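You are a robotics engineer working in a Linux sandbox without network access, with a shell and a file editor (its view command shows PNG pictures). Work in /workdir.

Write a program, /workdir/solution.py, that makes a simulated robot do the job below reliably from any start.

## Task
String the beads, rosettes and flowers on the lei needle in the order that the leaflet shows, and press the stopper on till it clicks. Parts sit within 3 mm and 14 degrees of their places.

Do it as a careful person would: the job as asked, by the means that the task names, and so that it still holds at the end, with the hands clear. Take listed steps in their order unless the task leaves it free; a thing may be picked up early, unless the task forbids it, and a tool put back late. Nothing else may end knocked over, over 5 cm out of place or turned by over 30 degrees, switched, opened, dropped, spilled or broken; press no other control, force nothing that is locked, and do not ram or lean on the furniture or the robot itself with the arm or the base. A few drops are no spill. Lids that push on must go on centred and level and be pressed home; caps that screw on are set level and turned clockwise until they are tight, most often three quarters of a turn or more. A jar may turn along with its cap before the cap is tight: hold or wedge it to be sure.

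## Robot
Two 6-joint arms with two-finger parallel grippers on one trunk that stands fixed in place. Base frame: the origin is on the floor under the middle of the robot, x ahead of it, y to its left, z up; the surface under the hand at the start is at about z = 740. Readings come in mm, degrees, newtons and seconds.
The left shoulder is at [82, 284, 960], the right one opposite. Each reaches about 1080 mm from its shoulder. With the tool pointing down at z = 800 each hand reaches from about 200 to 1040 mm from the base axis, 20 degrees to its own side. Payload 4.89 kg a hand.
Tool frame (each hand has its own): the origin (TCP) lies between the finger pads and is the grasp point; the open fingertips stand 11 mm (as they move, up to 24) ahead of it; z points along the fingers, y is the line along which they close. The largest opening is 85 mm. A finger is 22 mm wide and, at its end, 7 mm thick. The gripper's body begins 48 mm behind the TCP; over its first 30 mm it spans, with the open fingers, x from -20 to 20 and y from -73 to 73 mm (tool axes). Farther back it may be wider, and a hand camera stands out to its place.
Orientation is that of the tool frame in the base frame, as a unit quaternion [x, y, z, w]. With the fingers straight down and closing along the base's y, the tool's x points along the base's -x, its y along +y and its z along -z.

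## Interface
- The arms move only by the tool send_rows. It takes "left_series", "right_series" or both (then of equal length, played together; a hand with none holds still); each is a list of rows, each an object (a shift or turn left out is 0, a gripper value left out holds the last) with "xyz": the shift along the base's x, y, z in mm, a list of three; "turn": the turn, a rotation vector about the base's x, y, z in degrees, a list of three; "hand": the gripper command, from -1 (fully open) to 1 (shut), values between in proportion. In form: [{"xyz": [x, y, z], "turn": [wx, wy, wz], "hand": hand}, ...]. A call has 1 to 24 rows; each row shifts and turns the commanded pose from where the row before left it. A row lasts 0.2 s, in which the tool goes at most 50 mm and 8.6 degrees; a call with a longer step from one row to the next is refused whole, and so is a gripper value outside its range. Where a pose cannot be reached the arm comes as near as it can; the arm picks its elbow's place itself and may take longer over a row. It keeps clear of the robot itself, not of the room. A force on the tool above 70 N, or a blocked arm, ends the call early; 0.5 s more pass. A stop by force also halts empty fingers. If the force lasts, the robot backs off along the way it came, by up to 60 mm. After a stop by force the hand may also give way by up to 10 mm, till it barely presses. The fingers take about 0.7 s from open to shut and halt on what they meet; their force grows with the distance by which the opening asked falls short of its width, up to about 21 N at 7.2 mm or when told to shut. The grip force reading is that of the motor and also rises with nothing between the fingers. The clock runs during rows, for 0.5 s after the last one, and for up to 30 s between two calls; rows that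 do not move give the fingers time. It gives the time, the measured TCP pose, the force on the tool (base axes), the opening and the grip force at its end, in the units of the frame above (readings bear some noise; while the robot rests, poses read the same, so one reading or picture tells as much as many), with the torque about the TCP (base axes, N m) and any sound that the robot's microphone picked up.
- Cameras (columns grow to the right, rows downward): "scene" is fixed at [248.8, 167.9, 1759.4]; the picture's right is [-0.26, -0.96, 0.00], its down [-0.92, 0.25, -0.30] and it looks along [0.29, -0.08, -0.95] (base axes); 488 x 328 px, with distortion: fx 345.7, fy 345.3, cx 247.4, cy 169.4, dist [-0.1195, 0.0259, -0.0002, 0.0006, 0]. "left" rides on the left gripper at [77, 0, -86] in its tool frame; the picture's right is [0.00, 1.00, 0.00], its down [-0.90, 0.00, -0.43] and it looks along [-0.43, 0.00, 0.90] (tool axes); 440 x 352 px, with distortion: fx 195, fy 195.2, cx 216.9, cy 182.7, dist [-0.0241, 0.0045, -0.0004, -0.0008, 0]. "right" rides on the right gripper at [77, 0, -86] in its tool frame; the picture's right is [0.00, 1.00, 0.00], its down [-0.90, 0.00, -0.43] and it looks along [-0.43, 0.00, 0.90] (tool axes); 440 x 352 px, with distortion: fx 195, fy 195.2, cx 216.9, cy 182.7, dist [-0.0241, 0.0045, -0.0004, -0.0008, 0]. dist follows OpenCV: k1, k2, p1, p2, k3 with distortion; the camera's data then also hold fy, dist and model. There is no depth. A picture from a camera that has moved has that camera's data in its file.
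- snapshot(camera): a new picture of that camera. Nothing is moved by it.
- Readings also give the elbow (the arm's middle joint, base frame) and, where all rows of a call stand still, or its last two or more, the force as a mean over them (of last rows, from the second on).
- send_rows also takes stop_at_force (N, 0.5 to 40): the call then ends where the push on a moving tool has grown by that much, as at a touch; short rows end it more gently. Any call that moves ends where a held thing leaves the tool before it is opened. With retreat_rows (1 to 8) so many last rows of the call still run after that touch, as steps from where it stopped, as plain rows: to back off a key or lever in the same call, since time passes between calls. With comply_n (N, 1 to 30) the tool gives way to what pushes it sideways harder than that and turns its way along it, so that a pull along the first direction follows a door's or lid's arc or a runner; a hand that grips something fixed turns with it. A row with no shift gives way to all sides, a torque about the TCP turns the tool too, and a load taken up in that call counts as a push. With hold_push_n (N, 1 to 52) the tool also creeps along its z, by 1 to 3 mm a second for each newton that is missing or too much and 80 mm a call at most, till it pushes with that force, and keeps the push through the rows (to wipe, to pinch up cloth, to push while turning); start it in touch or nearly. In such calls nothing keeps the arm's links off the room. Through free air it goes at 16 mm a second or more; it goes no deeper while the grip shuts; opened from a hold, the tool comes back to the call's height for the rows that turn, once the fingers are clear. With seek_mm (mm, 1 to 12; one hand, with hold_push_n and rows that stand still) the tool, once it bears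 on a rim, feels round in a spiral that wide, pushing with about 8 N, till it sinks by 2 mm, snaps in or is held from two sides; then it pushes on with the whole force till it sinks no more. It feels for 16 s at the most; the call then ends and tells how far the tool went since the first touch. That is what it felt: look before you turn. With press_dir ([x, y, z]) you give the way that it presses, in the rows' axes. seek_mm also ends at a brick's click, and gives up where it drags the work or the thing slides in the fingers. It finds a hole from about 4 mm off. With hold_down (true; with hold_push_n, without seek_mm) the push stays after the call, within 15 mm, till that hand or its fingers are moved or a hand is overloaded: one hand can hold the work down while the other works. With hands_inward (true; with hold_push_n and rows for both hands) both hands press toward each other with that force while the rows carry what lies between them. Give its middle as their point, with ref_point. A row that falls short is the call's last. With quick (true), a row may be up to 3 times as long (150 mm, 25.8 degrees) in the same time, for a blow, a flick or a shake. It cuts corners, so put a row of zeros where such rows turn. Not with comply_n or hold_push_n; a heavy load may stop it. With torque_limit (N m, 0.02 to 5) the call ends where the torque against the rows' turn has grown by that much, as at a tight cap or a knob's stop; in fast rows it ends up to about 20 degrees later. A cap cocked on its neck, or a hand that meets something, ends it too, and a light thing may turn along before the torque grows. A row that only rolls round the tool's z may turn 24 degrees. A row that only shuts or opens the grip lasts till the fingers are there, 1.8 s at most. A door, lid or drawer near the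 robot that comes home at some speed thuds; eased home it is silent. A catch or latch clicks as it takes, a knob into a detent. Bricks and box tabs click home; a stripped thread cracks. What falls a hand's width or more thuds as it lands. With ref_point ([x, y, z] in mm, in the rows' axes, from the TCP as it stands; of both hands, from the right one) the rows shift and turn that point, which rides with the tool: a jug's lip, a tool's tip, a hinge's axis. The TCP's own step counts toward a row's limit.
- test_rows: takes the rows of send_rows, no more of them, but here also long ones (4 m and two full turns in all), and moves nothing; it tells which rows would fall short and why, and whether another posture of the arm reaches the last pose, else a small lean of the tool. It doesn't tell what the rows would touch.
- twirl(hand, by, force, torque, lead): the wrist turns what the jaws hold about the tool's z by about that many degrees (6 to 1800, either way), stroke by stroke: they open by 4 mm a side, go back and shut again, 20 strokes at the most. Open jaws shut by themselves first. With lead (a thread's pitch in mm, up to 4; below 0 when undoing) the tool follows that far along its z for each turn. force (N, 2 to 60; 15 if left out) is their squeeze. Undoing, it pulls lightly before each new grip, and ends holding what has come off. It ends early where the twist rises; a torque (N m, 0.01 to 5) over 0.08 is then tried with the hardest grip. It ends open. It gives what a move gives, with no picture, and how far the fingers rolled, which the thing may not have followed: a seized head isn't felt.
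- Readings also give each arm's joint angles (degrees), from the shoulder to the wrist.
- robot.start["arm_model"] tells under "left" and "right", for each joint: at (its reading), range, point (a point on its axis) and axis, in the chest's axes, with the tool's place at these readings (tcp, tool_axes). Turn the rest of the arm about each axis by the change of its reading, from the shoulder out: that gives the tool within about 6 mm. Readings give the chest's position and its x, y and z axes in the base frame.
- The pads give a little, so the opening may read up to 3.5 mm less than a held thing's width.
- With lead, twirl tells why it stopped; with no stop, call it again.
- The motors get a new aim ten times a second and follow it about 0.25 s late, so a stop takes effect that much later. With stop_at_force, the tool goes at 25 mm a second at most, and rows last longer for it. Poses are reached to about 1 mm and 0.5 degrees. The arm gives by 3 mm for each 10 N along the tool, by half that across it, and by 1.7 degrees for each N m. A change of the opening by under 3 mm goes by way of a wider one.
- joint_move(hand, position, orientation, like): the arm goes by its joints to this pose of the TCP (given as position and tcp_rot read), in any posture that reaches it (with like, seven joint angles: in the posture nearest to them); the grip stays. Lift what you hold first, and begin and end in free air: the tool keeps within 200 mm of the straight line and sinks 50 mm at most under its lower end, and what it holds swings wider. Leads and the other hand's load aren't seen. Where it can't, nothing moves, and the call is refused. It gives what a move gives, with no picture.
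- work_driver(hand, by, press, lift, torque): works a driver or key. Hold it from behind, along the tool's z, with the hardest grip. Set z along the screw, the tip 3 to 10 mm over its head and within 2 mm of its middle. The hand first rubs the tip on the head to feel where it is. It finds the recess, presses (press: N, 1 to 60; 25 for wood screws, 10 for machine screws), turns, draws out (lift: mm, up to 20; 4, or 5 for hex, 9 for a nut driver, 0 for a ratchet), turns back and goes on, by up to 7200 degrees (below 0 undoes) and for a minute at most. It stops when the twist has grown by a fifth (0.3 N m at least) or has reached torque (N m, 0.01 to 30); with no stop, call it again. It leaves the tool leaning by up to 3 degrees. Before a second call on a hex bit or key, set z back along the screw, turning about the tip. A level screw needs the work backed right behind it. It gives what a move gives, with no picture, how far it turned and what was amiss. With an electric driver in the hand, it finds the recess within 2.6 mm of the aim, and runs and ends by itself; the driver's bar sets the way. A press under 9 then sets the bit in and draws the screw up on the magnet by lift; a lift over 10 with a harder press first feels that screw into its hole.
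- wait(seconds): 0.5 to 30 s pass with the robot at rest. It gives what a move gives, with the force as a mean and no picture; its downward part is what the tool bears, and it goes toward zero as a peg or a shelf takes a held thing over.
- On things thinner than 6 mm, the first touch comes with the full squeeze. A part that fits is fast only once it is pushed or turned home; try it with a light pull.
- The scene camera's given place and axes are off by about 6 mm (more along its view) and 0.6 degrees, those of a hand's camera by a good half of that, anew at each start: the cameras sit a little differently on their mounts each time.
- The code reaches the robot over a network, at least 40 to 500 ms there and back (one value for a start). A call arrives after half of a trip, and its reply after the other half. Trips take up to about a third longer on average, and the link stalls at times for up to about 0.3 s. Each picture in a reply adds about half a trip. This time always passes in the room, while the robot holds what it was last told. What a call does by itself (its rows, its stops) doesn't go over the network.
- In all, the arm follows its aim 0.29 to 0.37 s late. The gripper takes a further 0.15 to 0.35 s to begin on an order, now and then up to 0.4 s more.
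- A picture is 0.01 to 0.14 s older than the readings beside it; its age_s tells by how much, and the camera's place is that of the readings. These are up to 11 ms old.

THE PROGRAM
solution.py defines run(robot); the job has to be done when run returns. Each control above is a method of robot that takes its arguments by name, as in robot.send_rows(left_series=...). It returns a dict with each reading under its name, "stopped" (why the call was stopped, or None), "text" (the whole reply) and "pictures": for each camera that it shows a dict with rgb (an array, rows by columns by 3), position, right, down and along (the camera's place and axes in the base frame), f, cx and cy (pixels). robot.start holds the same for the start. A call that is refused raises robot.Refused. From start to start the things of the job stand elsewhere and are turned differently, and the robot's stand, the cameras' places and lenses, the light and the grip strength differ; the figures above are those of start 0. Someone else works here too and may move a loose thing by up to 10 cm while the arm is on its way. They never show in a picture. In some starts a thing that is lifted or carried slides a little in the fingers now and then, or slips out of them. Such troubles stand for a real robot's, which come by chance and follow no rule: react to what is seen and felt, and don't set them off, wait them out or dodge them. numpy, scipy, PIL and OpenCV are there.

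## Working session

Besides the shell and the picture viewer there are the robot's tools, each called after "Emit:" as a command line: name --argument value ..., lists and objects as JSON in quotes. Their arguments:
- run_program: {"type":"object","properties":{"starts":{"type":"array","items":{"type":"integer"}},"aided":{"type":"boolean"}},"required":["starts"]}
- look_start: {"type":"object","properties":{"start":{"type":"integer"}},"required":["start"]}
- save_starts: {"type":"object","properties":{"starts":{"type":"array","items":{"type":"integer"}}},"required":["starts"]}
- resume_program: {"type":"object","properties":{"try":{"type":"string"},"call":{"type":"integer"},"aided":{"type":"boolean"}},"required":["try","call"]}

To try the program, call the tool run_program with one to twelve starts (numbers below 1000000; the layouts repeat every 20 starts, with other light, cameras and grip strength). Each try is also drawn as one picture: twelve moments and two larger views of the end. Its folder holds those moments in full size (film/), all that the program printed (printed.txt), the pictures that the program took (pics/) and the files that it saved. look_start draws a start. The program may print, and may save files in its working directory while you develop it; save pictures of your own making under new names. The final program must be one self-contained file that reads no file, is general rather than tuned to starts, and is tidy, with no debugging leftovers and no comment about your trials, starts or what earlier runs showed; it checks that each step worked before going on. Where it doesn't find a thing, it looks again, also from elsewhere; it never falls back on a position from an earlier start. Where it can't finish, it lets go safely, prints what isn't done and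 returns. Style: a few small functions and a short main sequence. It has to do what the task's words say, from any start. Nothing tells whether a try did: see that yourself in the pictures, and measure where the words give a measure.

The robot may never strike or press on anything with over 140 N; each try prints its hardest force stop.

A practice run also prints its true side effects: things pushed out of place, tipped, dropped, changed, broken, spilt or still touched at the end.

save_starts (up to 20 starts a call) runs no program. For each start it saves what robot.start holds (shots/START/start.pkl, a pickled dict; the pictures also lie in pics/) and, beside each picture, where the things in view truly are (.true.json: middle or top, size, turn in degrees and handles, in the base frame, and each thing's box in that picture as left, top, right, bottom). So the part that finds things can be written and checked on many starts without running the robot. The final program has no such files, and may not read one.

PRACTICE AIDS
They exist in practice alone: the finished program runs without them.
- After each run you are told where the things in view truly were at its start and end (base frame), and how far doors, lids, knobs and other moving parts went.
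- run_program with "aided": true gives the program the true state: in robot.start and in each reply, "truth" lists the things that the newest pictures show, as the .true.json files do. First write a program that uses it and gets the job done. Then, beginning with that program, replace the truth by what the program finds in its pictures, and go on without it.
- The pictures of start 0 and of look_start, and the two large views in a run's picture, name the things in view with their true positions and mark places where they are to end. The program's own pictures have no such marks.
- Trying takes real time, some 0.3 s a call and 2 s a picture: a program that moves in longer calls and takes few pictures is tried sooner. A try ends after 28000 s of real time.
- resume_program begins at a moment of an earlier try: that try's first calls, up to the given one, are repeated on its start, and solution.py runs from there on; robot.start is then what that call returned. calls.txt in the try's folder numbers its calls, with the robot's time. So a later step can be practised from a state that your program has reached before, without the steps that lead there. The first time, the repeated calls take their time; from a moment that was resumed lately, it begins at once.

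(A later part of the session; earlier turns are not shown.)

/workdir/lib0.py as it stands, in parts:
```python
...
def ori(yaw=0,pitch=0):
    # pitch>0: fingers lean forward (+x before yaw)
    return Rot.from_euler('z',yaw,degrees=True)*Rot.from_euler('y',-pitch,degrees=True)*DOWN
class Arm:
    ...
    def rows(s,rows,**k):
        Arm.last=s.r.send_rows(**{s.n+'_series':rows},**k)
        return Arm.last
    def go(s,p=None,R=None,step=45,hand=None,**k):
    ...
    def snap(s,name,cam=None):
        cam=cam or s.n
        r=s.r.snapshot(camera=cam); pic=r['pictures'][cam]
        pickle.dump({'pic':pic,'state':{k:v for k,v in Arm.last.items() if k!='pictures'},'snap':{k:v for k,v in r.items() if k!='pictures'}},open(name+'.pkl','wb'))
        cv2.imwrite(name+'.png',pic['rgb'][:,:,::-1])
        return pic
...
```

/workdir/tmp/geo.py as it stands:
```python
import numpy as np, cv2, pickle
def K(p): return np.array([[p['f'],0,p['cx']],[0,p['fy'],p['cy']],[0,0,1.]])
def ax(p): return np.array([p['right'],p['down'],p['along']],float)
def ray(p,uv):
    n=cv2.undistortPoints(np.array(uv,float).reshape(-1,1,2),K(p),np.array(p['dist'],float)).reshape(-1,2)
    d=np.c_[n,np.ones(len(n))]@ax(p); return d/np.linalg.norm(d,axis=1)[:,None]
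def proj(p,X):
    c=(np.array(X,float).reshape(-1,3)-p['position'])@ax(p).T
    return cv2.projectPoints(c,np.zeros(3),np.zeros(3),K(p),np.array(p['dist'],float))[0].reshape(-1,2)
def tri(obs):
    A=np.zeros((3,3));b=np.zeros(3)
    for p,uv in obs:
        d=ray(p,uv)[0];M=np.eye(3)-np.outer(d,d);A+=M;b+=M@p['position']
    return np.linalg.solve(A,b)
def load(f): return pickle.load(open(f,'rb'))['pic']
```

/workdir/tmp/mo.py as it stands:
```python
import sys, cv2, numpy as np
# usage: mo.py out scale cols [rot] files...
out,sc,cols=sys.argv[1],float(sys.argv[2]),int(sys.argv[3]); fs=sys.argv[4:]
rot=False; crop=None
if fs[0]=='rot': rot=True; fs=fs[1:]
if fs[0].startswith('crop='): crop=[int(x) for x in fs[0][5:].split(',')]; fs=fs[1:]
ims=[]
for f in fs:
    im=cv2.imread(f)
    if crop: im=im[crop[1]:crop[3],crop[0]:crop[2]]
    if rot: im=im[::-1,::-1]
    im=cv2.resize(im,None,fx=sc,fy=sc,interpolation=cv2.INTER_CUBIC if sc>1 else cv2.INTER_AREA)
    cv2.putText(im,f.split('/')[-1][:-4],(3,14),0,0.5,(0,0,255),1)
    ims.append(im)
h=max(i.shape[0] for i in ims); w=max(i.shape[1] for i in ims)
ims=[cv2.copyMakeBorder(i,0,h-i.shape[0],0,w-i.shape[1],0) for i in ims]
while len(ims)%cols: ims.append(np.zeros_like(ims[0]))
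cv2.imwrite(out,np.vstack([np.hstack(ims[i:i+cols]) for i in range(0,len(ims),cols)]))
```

View /workdir/tmp/o.png

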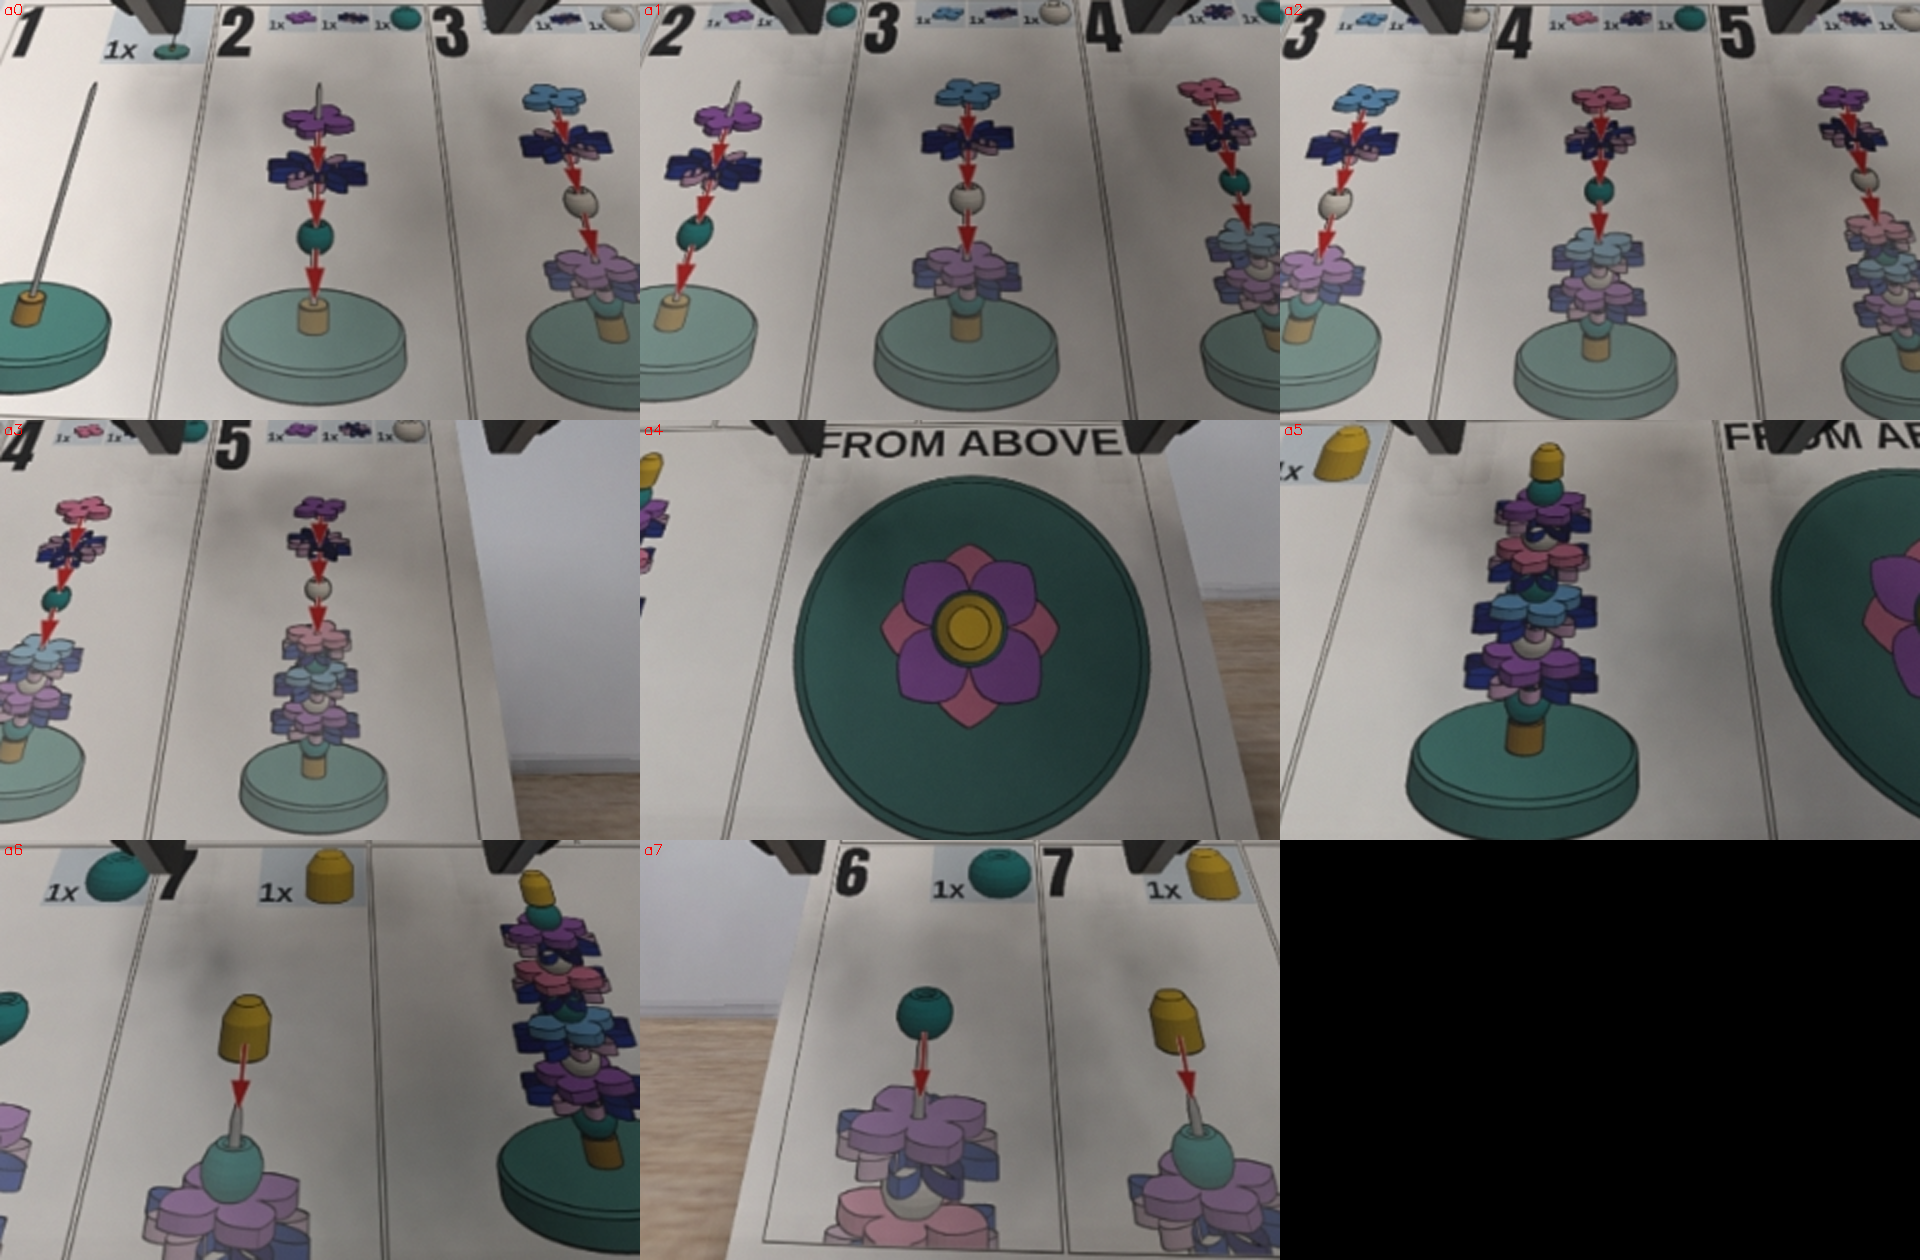

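View /workdir/tmp/o2.png

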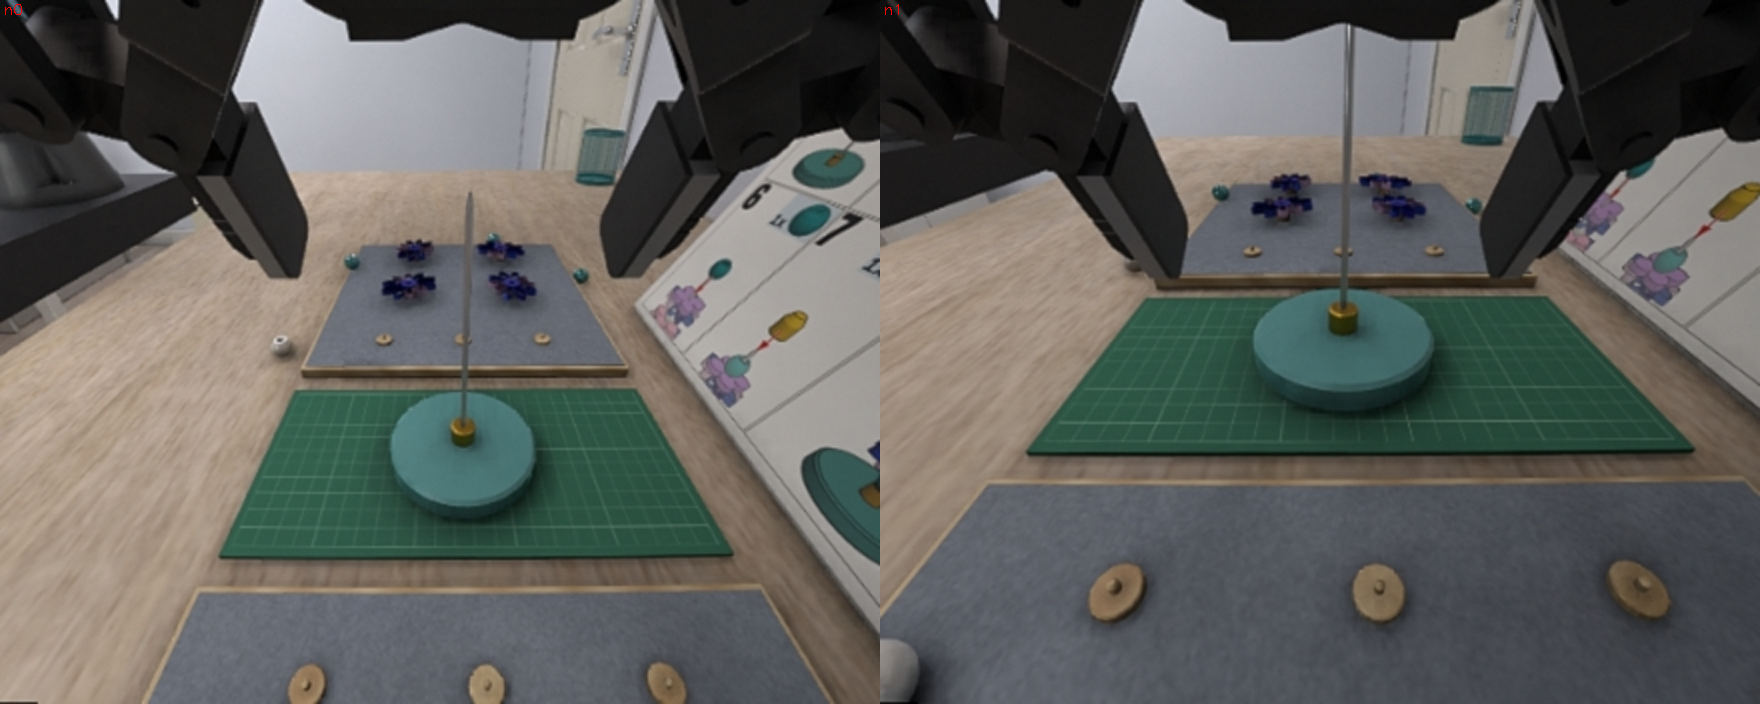

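```bash
cd /workdir; cat lib0.py > solution.py; cat >> solution.py <<'E'
def run(robot):
    L=Arm(robot,'left'); A=Arm(robot,'right')
    def pr(t,r,n='right'): print(t,r['clock'],r[n+'_position'],r[n+'_tcp_rot'],r[n+'_contact_force'],r[n+'_grip_width'],r[n+'_grip_force'])
    pr('s',robot.start)
    pr('a',A.rows([{'xyz':[0,-40,-20]}]*3))
    pr('b',A.rows([{'xyz':[0,0,0]}]))
    pr('b',A.rows([{'xyz':[0,0,0]}]))
    pr('c',A.rows([{'xyz':[0,40,-20]}]*3))
    pr('c',A.rows([{'xyz':[-40,0,0]}]*2+[{}]*2))
    pr('b',A.rows([{'xyz':[0,0,0]}]))
    for i in range(3): pr('d',A.rows([{'xyz':[0.3,0,0]},{}]))
    for i in range(3): pr('d',A.rows([{'xyz':[-0.3,0,0]},{}]))
    for i in range(3): pr('z',A.rows([{'xyz':[0,0,-1]},{}]))
    pr('t',A.rows([{'turn':[0,0,8]}]*5+[{}]))
    pr('t',A.rows([{}]))
    pr('t',A.rows([{'turn':[0,0,-8]}]*5+[{}]))
    pr('w',robot.wait(seconds=1))
    for h in (-0.5,0,0.3,0.6,0.8,1,-1):
        pr('h%s'%h,A.rows([{'hand':h}])); pr('  ',A.rows([{}]))
        if h in (0,0.6,1): A.snap('g%s'%h)
    def st(a,p,R):
        a.go(p,R); a.rows([{}]); a.go(p,R); a.rows([{}])
    A.go([513,-122,850],ori(0,0))
    st(A,[513+77-40,-122,790],ori(0,0)); A.snap('p0')
    st(A,[513+77,-122,790],ori(0,0)); A.snap('p1')
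    A.go([600,-250,850]); st(A,[700,-276,795],ori(0,0)); A.snap('s0')
    st(A,[737,-300,795],ori(0,0)); A.snap('s1')
    A.go([500,-250,950])
    L.go([560,267,850]); st(L,[577,267,790],ori(0,0)); L.snap('q0')
    st(L,[540,267,790],ori(0,0)); L.snap('q1')
    st(L,[630,199,790],ori(0,0)); L.snap('r0')
    st(L,[600,199,790],ori(0,0)); L.snap('r1')
    st(L,[740,359,790],ori(0,0)); L.snap('q2')
    L.go([700,400,820])
    st(L,[640,400,775],ori(0,0)); L.snap('q3')
    st(L,[720,400,775],ori(0,0)); L.snap('q4')
    L.go([700,400,950])
E
```

```text
(no output)
```

Emit:
run_program --starts '[0]' --aided true

```text
start 0: the program ran to its end; ended at 99 s after 97 calls; force stops 0; side effects: none; picture: runs/005_start0/film.png
truly, at the start (base frame, mm): glass bead middle [755.0, 250.0, 747.0], turned -38.0 degrees; ribbon rosette middle [670.0, 199.0, 762.0], turned -73.0 degrees; lei flower middle [570.0, -260.0, 761.0], turned -56.0 degrees; pearl bead middle [513.0, -122.0, 757.0], turned 63.0 degrees; ribbon rosette middle [670.0, 291.0, 762.0], turned -22.0 degrees; lei flower middle [670.0, -175.0, 761.0], turned -5.0 degrees; glass bead middle [500.0, 267.0, 757.0], turned -78.0 degrees; ribbon rosette middle [570.0, 199.0, 762.0], turned 29.0 degrees; lei flower middle [570.0, -175.0, 761.0], turned 46.0 degrees; pearl bead middle [470.0, 118.0, 747.0], turned -109.0 degrees; ribbon rosette middle [570.0, 291.0, 762.0], turned 80.0 degrees; lei flower middle [670.0, -260.0, 761.0], turned 97.0 degrees; glass bead middle [670.0, 359.0, 748.0], turned 173.0 degrees; needle stopper middle [737.0, -276.0, 760.0], turned -40.0 degrees; strand rosette board middle [620.0, 213.0, 751.0], turned -90.0 degrees; lei needle stand middle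 [610.0, 10.0, 820.0], turned -90.0 degrees
truly, at the end (base frame, mm): glass bead middle [755.0, 250.0, 747.0], turned -38.0 degrees; ribbon rosette middle [670.0, 199.0, 762.0], turned -73.0 degrees; lei flower middle [570.0, -260.0, 761.0], turned -56.0 degrees; pearl bead middle [513.0, -122.0, 757.0], turned 63.0 degrees; ribbon rosette middle [670.0, 291.0, 762.0], turned -22.0 degrees; lei flower middle [670.0, -175.0, 761.0], turned -5.0 degrees; glass bead middle [500.0, 267.0, 757.0], turned -78.0 degrees; ribbon rosette middle [570.0, 199.0, 762.0], turned 29.0 degrees; lei flower middle [570.0, -175.0, 761.0], turned 46.0 degrees; pearl bead middle [470.0, 118.0, 747.0], turned -109.0 degrees; ribbon rosette middle [570.0, 291.0, 762.0], turned 80.0 degrees; lei flower middle [670.0, -260.0, 761.0], turned 97.0 degrees; glass bead middle [670.0, 359.0, 748.0], turned 173.0 degrees; needle stopper middle [737.0, -276.0, 760.0], turned -40.0 degrees; strand petal board middle [620.0, -193.0, 751.0], turned -90.0 degrees; strand rosette board middle [620.0, 213.0, 751.0], turned -90.0 degrees
.4 0.0
c 4.6 [552.1, -105.7, 973.8] [0.0, 1.0, -0.001, 0.0] [0.3, -0.7, -0.6] 85.4 0.1
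c 6.2 [471.1, -107.1, 972.4] [0.0, 1.0, 0.001, 0.001] [0.4, 0.2, -0.7] 85.4 0.0
b 7.2 [471.3, -107.1, 972.3] [0.0, 1.0, 0.001, 0.0] [0.7, 0.6, 0.1] 85.4 0.1
d 8.4 [471.7, -106.2, 973.4] [0.0, 1.0, 0.001, 0.0] [0.1, -0.9, 0.3] 85.4 0.1
d 9.5 [471.7, -105.2, 973.3] [0.0, 1.0, 0.001, 0.0] [0.2, -0.2, -0.7] 85.4 0.1
d 10.7 [471.7, -105.3, 972.3] [0.0, 1.0, 0.001, 0.001] [-0.2, 0.2, 0.3] 85.4 0.1
d 11.9 [471.7, -105.3, 972.3] [0.0, 1.0, 0.001, 0.001] [0.0, -0.3, 0.1] 85.4 0.0
d 13.0 [471.8, -105.4, 973.5] [0.0, 1.0, 0.001, 0.001] [-1.4, 0.3, 0.0] 85.4 0.0
d 14.2 [470.7, -105.0, 972.4] [0.0, 1.0, 0.001, 0.001] [0.1, 0.1, 0.7] 85.4 0.0
z 15.3 [470.8, -105.0, 971.4] [0.0, 1.0, 0.001, 0.001] [-0.2, -0.1, -0.8] 85.4 0.0
z 16.5 [470.8, -105.1, 970.3] [0.0, 1.0, 0.001, 0.001] [-0.4, -0.4, 0.8] 85.4 0.0
z 17.7 [470.7, -104.9, 969.3] [0.0, 1.0, 0.001, 0.001] [-0.5, -0.1, 0.5] 85.4 0.1
t 19.6 [470.0, -105.0, 969.5] [-0.344, 0.939, 0.001, 0.0] [0.7, -0.8, 0.1] 85.4 0.0
t 20.7 [470.0, -105.0, 969.4] [-0.343, 0.939, 0.001, 0.0] [0.1, 0.4, 0.6] 85.4 0.1
t 22.7 [469.9, -105.5, 969.2] [0.001, 1.0, 0.001, 0.001] [0.4, 0.0, 0.4] 85.4 0.0
w 24.3 [469.9, -105.5, 969.2] [0.001, 1.0, 0.001, 0.001] [-0.3, -0.9, -0.6] 85.4 0.0
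h-0.5 25.9 [469.9, -105.5, 969.2] [0.001, 1.0, 0.001, 0.001] [-0.3, -0.7, 0.6] 64.1 0.1
   26.9 [469.9, -105.5, 969.2] [0.001, 1.0, 0.001, 0.001] [0.6, 1.0, 0.1] 64.1 0.0
h0 28.2 [469.9, -105.5, 969.2] [0.001, 1.0, 0.001, 0.001] [-0.5, 0.1, -0.1] 42.1 0.1
   29.2 [469.9, -105.5, 969.2] [0.001, 1.0, 0.001, 0.001] [-0.4, -0.2, 0.4] 42.1 0.0
h0.3 30.7 [469.9, -105.5, 969.2] [0.001, 1.0, 0.001, 0.001] [-0.3, -0.7, -0.4] 30.0 0.1
   31.6 [469.9, -105.5, 969.2] [0.001, 1.0, 0.001, 0.001] [-0.5, 0.7, 0.0] 30.0 0.0
h0.6 33.0 [469.9, -105.5, 969.2] [0.001, 1.0, 0.001, 0.001] [-0.5, -0.7, -0.9] 17.2 0.0
   34.0 [469.9, -105.5, 969.2] [0.001, 1.0, 0.001, 0.001] [-0.2, 0.3, 0.5] 17.2 0.0
h0.8 35.3 [469.9, -105.5, 969.2] [0.001, 1.0, 0.001, 0.001] [-0.3, -0.4, 0.4] 8.3 0.1
   36.3 [469.9, -105.5, 969.2] [0.001, 1.0, 0.001, 0.001] [-0.1, -1.2, -0.2] 8.3 0.1
h1 37.7 [469.9, -105.5, 969.2] [0.001, 1.0, 0.001, 0.001] [0.7, 0.6, -0.6] 0.1 15.4
   38.6 [469.9, -105.5, 969.2] [0.001, 1.0, 0.001, 0.001] [-0.1, 0.7, 0.1] 0.1 15.4
h-1 40.8 [469.9, -105.5, 969.2] [0.001, 1.0, 0.001, 0.001] [0.7, -0.2, -0.5] 85.1 0.1
   41.9 [469.9, -105.5, 969.2] [0.001, 1.0, 0.001, 0.001] [-0.2, 0.1, -0.5] 85.1 0.0
```

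```bash
cd /workdir; D=runs/005_start0; head -6 $D/printed.txt; python3 - <<'E'
import sys; sys.path.insert(0,'tmp')
from geo import *
ims=[]
for n,X,w in [('p0',[513,-122,757],20),('p1',[513,-122,757],20),('q0',[500,267,757],20),('q1',[500,267,757],20),('q2',[670,359,749],20),('q3',[670,359,749],20),('q4',[670,359,749],20),('s0',[737,-276,760],20),('s1',[737,-276,760],20),('r0',[570,199,762],36),('r1',[570,199,762],36),('g0.6',None,0)]:
    p=load(f'runs/005_start0/{n}.pkl')
    if X is None: u=np.array([217,240]); r=70
    else: u=proj(p,X)[0]; r=195*w/np.linalg.norm(X-p['position'])
    s=190/r; M=np.array([[s,0,190-s*u[0]],[0,s,190-s*u[1]]])
    im=cv2.warpAffine(p['rgb'][:,:,::-1],M,(380,380),flags=cv2.INTER_CUBIC); cv2.putText(im,n,(3,14),0,.5,(0,0,255)); ims.append(im)
cv2.imwrite('tmp/o.png',np.vstack([np.hstack(ims[i:i+4]) for i in (0,4,8)]))
E
```

```text
s 0.0 [550.5, -104.7, 1092.8] [0.0, 1.0, 0.001, 0.001] [0.7, 0.7, 0.1] 85.4 0.1
a 1.3 [550.2, -223.8, 1031.7] [0.0, 1.0, 0.003, 0.0] [-0.9, 0.0, -0.4] 85.4 0.1
b 2.3 [550.4, -223.4, 1031.8] [0.0, 1.0, 0.001, 0.0] [-0.2, 0.2, -0.5] 85.4 0.1
b 3.2 [550.4, -223.4, 1031.8] [0.0, 1.0, 0.001, 0.0] [-0.1, 1.0, -0.3] 85.4 0.0
c 4.6 [552.1, -105.7, 973.8] [0.0, 1.0, -0.001, 0.0] [0.3, -0.7, -0.6] 85.4 0.1
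c 6.2 [471.1, -107.1, 972.4] [0.0, 1.0, 0.001, 0.001] [0.4, 0.2, -0.7] 85.4 0.0
```

View /workdir/tmp/o.png

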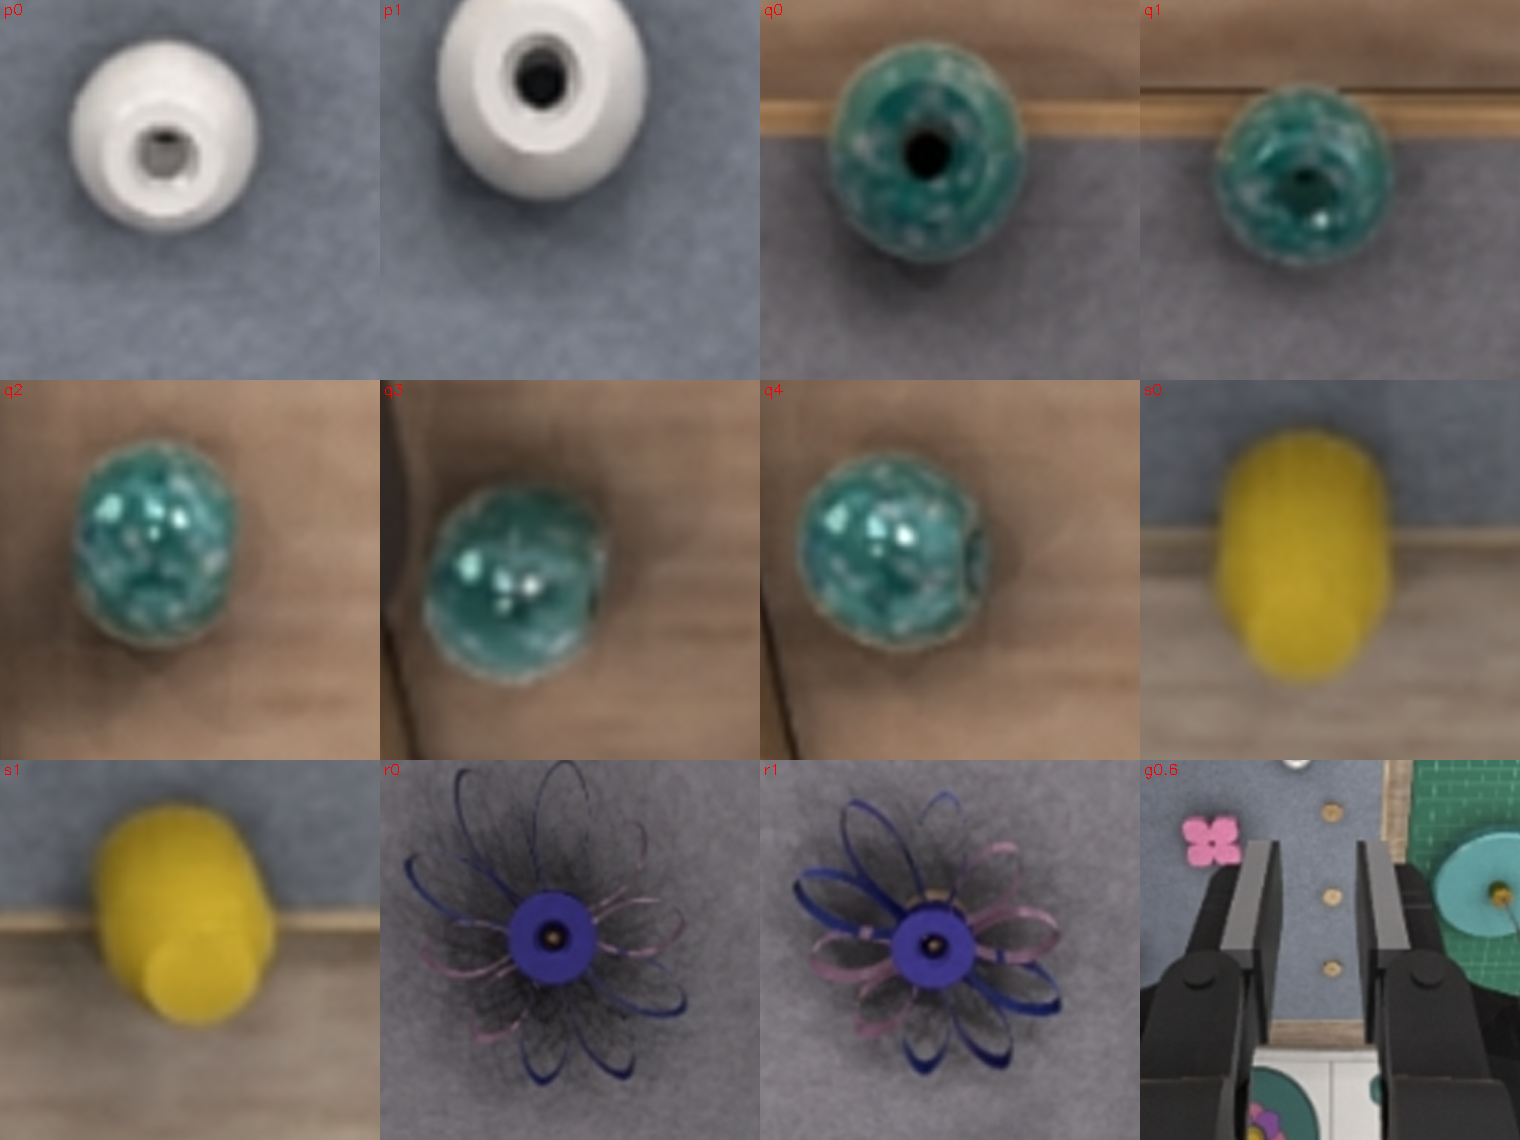

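```bash
cd /workdir
cat lib0.py > solution.py; cat >> solution.py <<'E'
def st(a,p,R=None,tol=.5,n=5,step=45):
    R=R or a.R
    a.go(p,R,step=step); a.rows([{}]); log=[]
    for i in range(n):
        e=np.array(p)-a.p; log.append(round(float(np.linalg.norm(e)),1))
        if np.linalg.norm(e)<tol: break
        w=np.degrees((R*a.R.inv()).as_rotvec())
        a.rows([{'xyz':(e*.8).tolist(),'turn':(w*.8).tolist()},{}])
    print('  st',log)
def pr(t,a):
    r=Arm.last;n=a.n
    print(t,r['clock'],r[n+'_position'],r[n+'_contact_force'],r[n+'_grip_width'],r[n+'_grip_force'],r['stopped'],[l for l in r['text'].split('\n') if not l.startswith(('left','right','chest','clock'))])
def H(w): return 1-2*w/85
def run(robot):
    L=Arm(robot,'left'); A=Arm(robot,'right')
    N=np.array([610,10,0.])
    def do(a,name,c,yaw,w,ztcp,yaw2,depth):
        a.go([c[0],c[1],950],ori(yaw),hand=H(w+16))
        st(a,[c[0],c[1],ztcp+25],ori(yaw)); a.snap(name+'0')
        st(a,[c[0],c[1],ztcp],ori(yaw),step=10); pr('down',a)
        a.rows([{'hand':1}]); pr('shut',a); a.snap(name+'1')
        off=a.p[2]-c[2]
        a.go(a.p+[0,0,20],step=8); a.go([c[0],c[1],960]); pr('up',a); 
        a.go(N+[0,0,960],ori(yaw2))
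        st(a,N+[0,0,896+12+off],ori(yaw2)); a.snap(name+'2')
        a.rows([{'xyz':[0,0,-(12+depth)/16]}]*16,stop_at_force=5 if name!='s' else 25); pr('in',a); a.snap(name+'3')
        if name=='s':
            a.rows([{'xyz':[0,0,-1]}]*16,stop_at_force=30); pr('in2',a)
        a.rows([{'hand':H(w+16)},{}]); pr('open',a); 
        a.go(a.p*[1,1,0]+[0,0,960],step=20); a.snap(name+'4')
        print([(t['name'],t['centre'],t['yaw'],t['tilt']) for t in robot.snapshot(camera=a.n)['truth'] if np.hypot(t['centre'][0]-610,t['centre'][1]-10)<30])
        a.go([500,300*(1 if a is L else -1),980],ori(0))
    do(A,'p',[513,-122,757],0,18,750+26,0,45)
    do(L,'r',[570,199,762],29,42,750+26,90,45)
    do(A,'f',[570,-175,761.5],1,36,750+26,45,45)
    do(L,'t',[570,291,762],-10,57,750+24,0,45)
    do(A,'s',[737,-276,760],0,16,750+28,0,10)
E
```

```text
(no output)
```

Emit:
run_program --starts '[0]' --aided true

```text
start 0: the program ran to its end; ended at 209 s after 169 calls; force stops 0; side effects: none; picture: runs/006_start0/film.png
truly, at the start (base frame, mm): glass bead middle [755.0, 250.0, 747.0], turned -38.0 degrees; ribbon rosette middle [670.0, 199.0, 762.0], turned -73.0 degrees; lei flower middle [570.0, -260.0, 761.0], turned -56.0 degrees; pearl bead middle [513.0, -122.0, 757.0], turned 63.0 degrees; ribbon rosette middle [670.0, 291.0, 762.0], turned -22.0 degrees; lei flower middle [670.0, -175.0, 761.0], turned -5.0 degrees; glass bead middle [500.0, 267.0, 757.0], turned -78.0 degrees; ribbon rosette middle [570.0, 199.0, 762.0], turned 29.0 degrees; lei flower middle [570.0, -175.0, 761.0], turned 46.0 degrees; pearl bead middle [470.0, 118.0, 747.0], turned -109.0 degrees; ribbon rosette middle [570.0, 291.0, 762.0], turned 80.0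 degrees; lei flower middle [670.0, -260.0, 761.0], turned 97.0 degrees; glass bead middle [670.0, 359.0, 748.0], turned 173.0 degrees; needle stopper middle [737.0, -276.0, 760.0], turned -40.0 degrees; strand rosette board middle [620.0, 213.0, 751.0], turned -90.0 degrees; lei needle stand middle [610.0, 10.0, 820.0], turned -90.0 degrees
truly, at the end (base frame, mm): glass bead middle [755.0, 250.0, 747.0], turned -38.0 degrees; ribbon rosette middle [670.0, 199.0, 762.0], turned -73.0 degrees; lei flower middle [570.0, -260.0, 761.0], turned -56.0 degrees; pearl bead middle [611.0, 9.0, 776.0], turned 74.0 degrees; ribbon rosette middle [670.0, 291.0, 762.0], turned -22.0 degrees; lei flower middle [670.0, -175.0, 761.0], turned -5.0 degrees; glass bead middle [500.0, 267.0, 757.0], turned -78.0 degrees; ribbon rosette middle [611.0, 9.0, 786.0], turned 91.0 degrees; lei flower middle [617.0, 80.0, 751.0], turned 147.0 degrees; pearl bead middle [470.0, 118.0, 747.0], turned -109.0 degrees; ribbon rosette middle [610.0, 10.0, 792.0], turned 89.0 degrees; lei flower middle [670.0, -260.0, 761.0], turned 97.0 degrees; glass bead middle [670.0, 359.0, 748.0], turned 173.0 degrees; needle stopper middle [610.0, 10.0, 895.0], turned -38.0 degrees; strand rosette board middle [620.0, 213.0, 751.0], turned -90.0 degrees; strand petal board middle [620.0, -193.0, 751.0], turned -90.0 degrees
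rand cutting mat', [620.0, 10.0, 741.0], -90.0, 0)]
  st [4.6, 1.0, 2.0, 0.8, 0.8]
  st [0.8, 0.9, 0.9, 1.5, 0.6]
down 97.3 [569.3, -175.1, 775.4] [-0.5, 1.0, 0.2] 51.7 0.0 None []
shut 99.3 [569.3, -175.1, 775.5] [0.5, -0.8, 0.5] 32.6 21.0 None []
up 102.4 [568.1, -175.7, 957.7] [-0.2, -0.3, 0.1] 32.6 21.0 None []
  st [1.8, 0.7, 1.1, 0.6, 0.9]
in 114.0 [610.1, 11.0, 912.4] [1.0, -0.8, 0.3] 32.6 20.3 stopped in row 5 (right hand): the force on the tool changed by as much as was asked; the commanded pose now lies on the row's line, as far along as the tool got ["stopped in row 5 (right hand): the force on the tool changed by as much as was asked; the commanded pose now lies on the row's line, as far along as the tool got"]
open 115.8 [610.1, 11.0, 912.4] [-0.4, 0.2, -0.4] 52.3 0.2 None []
[('pearl bead', [609.0, 9.0, 776.0], 74.0, 0), ('ribbon rosette', [610.0, 9.0, 786.0], 92.0, 0), ('lei needle stand', [610.0, 10.0, 820.0], -90.0, 0), ('strand cutting mat', [620.0, 10.0, 741.0], -90.0, 0)]
  st [2.7, 1.1, 0.5]
  st [2.6, 1.5, 0.7, 1.3, 1.1]
down 135.0 [569.2, 290.6, 775.2] [1.4, 0.8, -0.1] 73.8 0.0 None []
shut 137.2 [569.4, 290.6, 774.9] [-0.6, 0.7, -0.7] 56.7 20.7 None []
up 140.3 [566.9, 290.6, 960.9] [0.0, 0.5, 0.5] 56.7 20.2 None []
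  st [1.8, 0.8, 0.9, 0.9, 1.5]
in 154.7 [609.6, 8.9, 863.0] [-0.5, 1.5, -0.3] 56.7 20.9 None []
open 156.5 [609.6, 8.9, 863.1] [-0.4, -0.3, 0.6] 73.6 0.1 None []
[('pearl bead', [610.0, 9.0, 776.0], 74.0, 0), ('ribbon rosette', [610.0, 9.0, 786.0], 91.0, 0), ('ribbon rosette', [610.0, 9.0, 792.0], 89.0, 0), ('lei needle stand', [610.0, 10.0, 820.0], -90.0, 0), ('strand cutting mat', [620.0, 10.0, 741.0], -90.0, 0)]
  st [4.1, 1.3, 1.2, 1.4, 1.4]
  st [1.0, 1.1, 0.6, 0.6, 1.0]
down 179.7 [737.1, -276.3, 777.8] [0.5, 0.2, -0.6] 32.0 0.2 None []
shut 181.3 [737.1, -276.3, 778.0] [-0.7, -0.4, -0.2] 16.2 20.8 None []
up 184.4 [734.6, -274.0, 961.2] [0.4, 0.3, -0.6] 16.2 20.9 None []
  st [0.6, 1.5, 1.3, 1.2, 1.7]
in 198.6 [610.7, 10.0, 910.9] [-3.9, -2.0, 16.7] 16.2 21.0 None ['heard: snap']
in2 202.8 [611.7, 10.0, 896.2] [-1.6, -2.8, 17.9] 15.6 21.2 None []
open 205.0 [611.7, 9.9, 896.2] [0.3, 0.0, 0.5] 31.5 0.0 None []
[('pearl bead', [611.0, 9.0, 776.0], 74.0, 0), ('ribbon rosette', [611.0, 9.0, 786.0], 91.0, 0), ('ribbon rosette', [610.0, 10.0, 792.0], 89.0, 0), ('needle stopper', [610.0, 10.0, 895.0], -38.0, 0), ('lei needle stand', [610.0, 10.0, 820.0], -89.0, 0), ('strand cutting mat', [620.0, 10.0, 741.0], -90.0, 0)]
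```

```bash
cd /workdir; D=$(ls -d runs/*|tail -1); cat $D/printed.txt | cut -c1-330;  python3 tmp/mo.py tmp/o.png 1.5 5 crop=100,90,340,300 $D/[prfts][0-4].png
```

```text
  st [4.7, 1.3, 0.8, 0.8, 0.8]
  st [1.7, 0.4]
down 13.6 [512.7, -122.2, 775.8] [0.1, 0.2, 0.2] 34.1 0.0 None []
shut 14.9 [512.7, -122.2, 775.8] [-0.1, 0.1, 0.1] 17.0 20.4 None []
up 18.1 [511.3, -122.3, 956.5] [0.4, 0.0, -0.1] 17.0 20.9 None []
  st [4.2, 0.5]
in 27.2 [608.5, 5.7, 869.9] [-0.7, 2.3, 0.3] 17.0 21.1 None []
open 29.0 [608.5, 5.6, 869.9] [0.1, 1.3, 0.2] 34.0 0.1 None []
[('pearl bead', [610.0, 9.0, 776.0], 74.0, 0), ('lei needle stand', [610.0, 10.0, 820.0], -90.0, 0), ('strand cutting mat', [620.0, 10.0, 741.0], -90.0, 0)]
  st [6.3, 2.4, 1.5, 1.2, 0.2]
  st [1.2, 0.8, 0.8, 1.1, 1.9]
down 52.8 [570.2, 198.9, 776.0] [-1.0, 0.3, 0.5] 58.1 0.1 None []
shut 54.8 [570.5, 198.8, 776.1] [-0.4, -0.7, -0.6] 41.2 20.4 None []
up 57.9 [570.3, 198.9, 958.6] [0.5, -0.2, -0.2] 41.2 20.6 None []
  st [2.9, 1.2, 0.8, 0.7, 0.7]
in 72.2 [608.8, 9.8, 864.7] [1.9, -0.4, 0.4] 41.2 20.7 None []
open 74.0 [608.7, 9.8, 864.7] [-0.2, 0.1, -0.2] 58.4 0.0 None []
[('pearl bead', [609.0, 9.0, 776.0], 74.0, 0), ('ribbon rosette', [609.0, 10.0, 786.0], 88.0, 0), ('lei needle stand', [610.0, 10.0, 820.0], -90.0, 0), ('strand cutting mat', [620.0, 10.0, 741.0], -90.0, 0)]
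  st [4.6, 1.0, 2.0, 0.8, 0.8]
  st [0.8, 0.9, 0.9, 1.5, 0.6]
down 97.3 [569.3, -175.1, 775.4] [-0.5, 1.0, 0.2] 51.7 0.0 None []
shut 99.3 [569.3, -175.1, 775.5] [0.5, -0.8, 0.5] 32.6 21.0 None []
up 102.4 [568.1, -175.7, 957.7] [-0.2, -0.3, 0.1] 32.6 21.0 None []
  st [1.8, 0.7, 1.1, 0.6, 0.9]
in 114.0 [610.1, 11.0, 912.4] [1.0, -0.8, 0.3] 32.6 20.3 stopped in row 5 (right hand): the force on the tool changed by as much as was asked; the commanded pose now lies on the row's line, as far along as the tool got ["stopped in row 5 (right hand): the force on the tool changed by as much as was asked; the commanded pose now 
open 115.8 [610.1, 11.0, 912.4] [-0.4, 0.2, -0.4] 52.3 0.2 None []
[('pearl bead', [609.0, 9.0, 776.0], 74.0, 0), ('ribbon rosette', [610.0, 9.0, 786.0], 92.0, 0), ('lei needle stand', [610.0, 10.0, 820.0], -90.0, 0), ('strand cutting mat', [620.0, 10.0, 741.0], -90.0, 0)]
  st [2.7, 1.1, 0.5]
  st [2.6, 1.5, 0.7, 1.3, 1.1]
down 135.0 [569.2, 290.6, 775.2] [1.4, 0.8, -0.1] 73.8 0.0 None []
shut 137.2 [569.4, 290.6, 774.9] [-0.6, 0.7, -0.7] 56.7 20.7 None []
up 140.3 [566.9, 290.6, 960.9] [0.0, 0.5, 0.5] 56.7 20.2 None []
  st [1.8, 0.8, 0.9, 0.9, 1.5]
in 154.7 [609.6, 8.9, 863.0] [-0.5, 1.5, -0.3] 56.7 20.9 None []
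open 156.5 [609.6, 8.9, 863.1] [-0.4, -0.3, 0.6] 73.6 0.1 None []
[('pearl bead', [610.0, 9.0, 776.0], 74.0, 0), ('ribbon rosette', [610.0, 9.0, 786.0], 91.0, 0), ('ribbon rosette', [610.0, 9.0, 792.0], 89.0, 0), ('lei needle stand', [610.0, 10.0, 820.0], -90.0, 0), ('strand cutting mat', [620.0, 10.0, 741.0], -90.0, 0)]
  st [4.1, 1.3, 1.2, 1.4, 1.4]
  st [1.0, 1.1, 0.6, 0.6, 1.0]
down 179.7 [737.1, -276.3, 777.8] [0.5, 0.2, -0.6] 32.0 0.2 None []
shut 181.3 [737.1, -276.3, 778.0] [-0.7, -0.4, -0.2] 16.2 20.8 None []
up 184.4 [734.6, -274.0, 961.2] [0.4, 0.3, -0.6] 16.2 20.9 None []
  st [0.6, 1.5, 1.3, 1.2, 1.7]
in 198.6 [610.7, 10.0, 910.9] [-3.9, -2.0, 16.7] 16.2 21.0 None ['heard: snap']
in2 202.8 [611.7, 10.0, 896.2] [-1.6, -2.8, 17.9] 15.6 21.2 None []
open 205.0 [611.7, 9.9, 896.2] [0.3, 0.0, 0.5] 31.5 0.0 None []
[('pearl bead', [611.0, 9.0, 776.0], 74.0, 0), ('ribbon rosette', [611.0, 9.0, 786.0], 91.0, 0), ('ribbon rosette', [610.0, 10.0, 792.0], 89.0, 0), ('needle stopper', [610.0, 10.0, 895.0], -38.0, 0), ('lei needle stand', [610.0, 10.0, 820.0], -89.0, 0), ('strand cutting mat', [620.0, 10.0, 741.0], -90.0, 0)]
```

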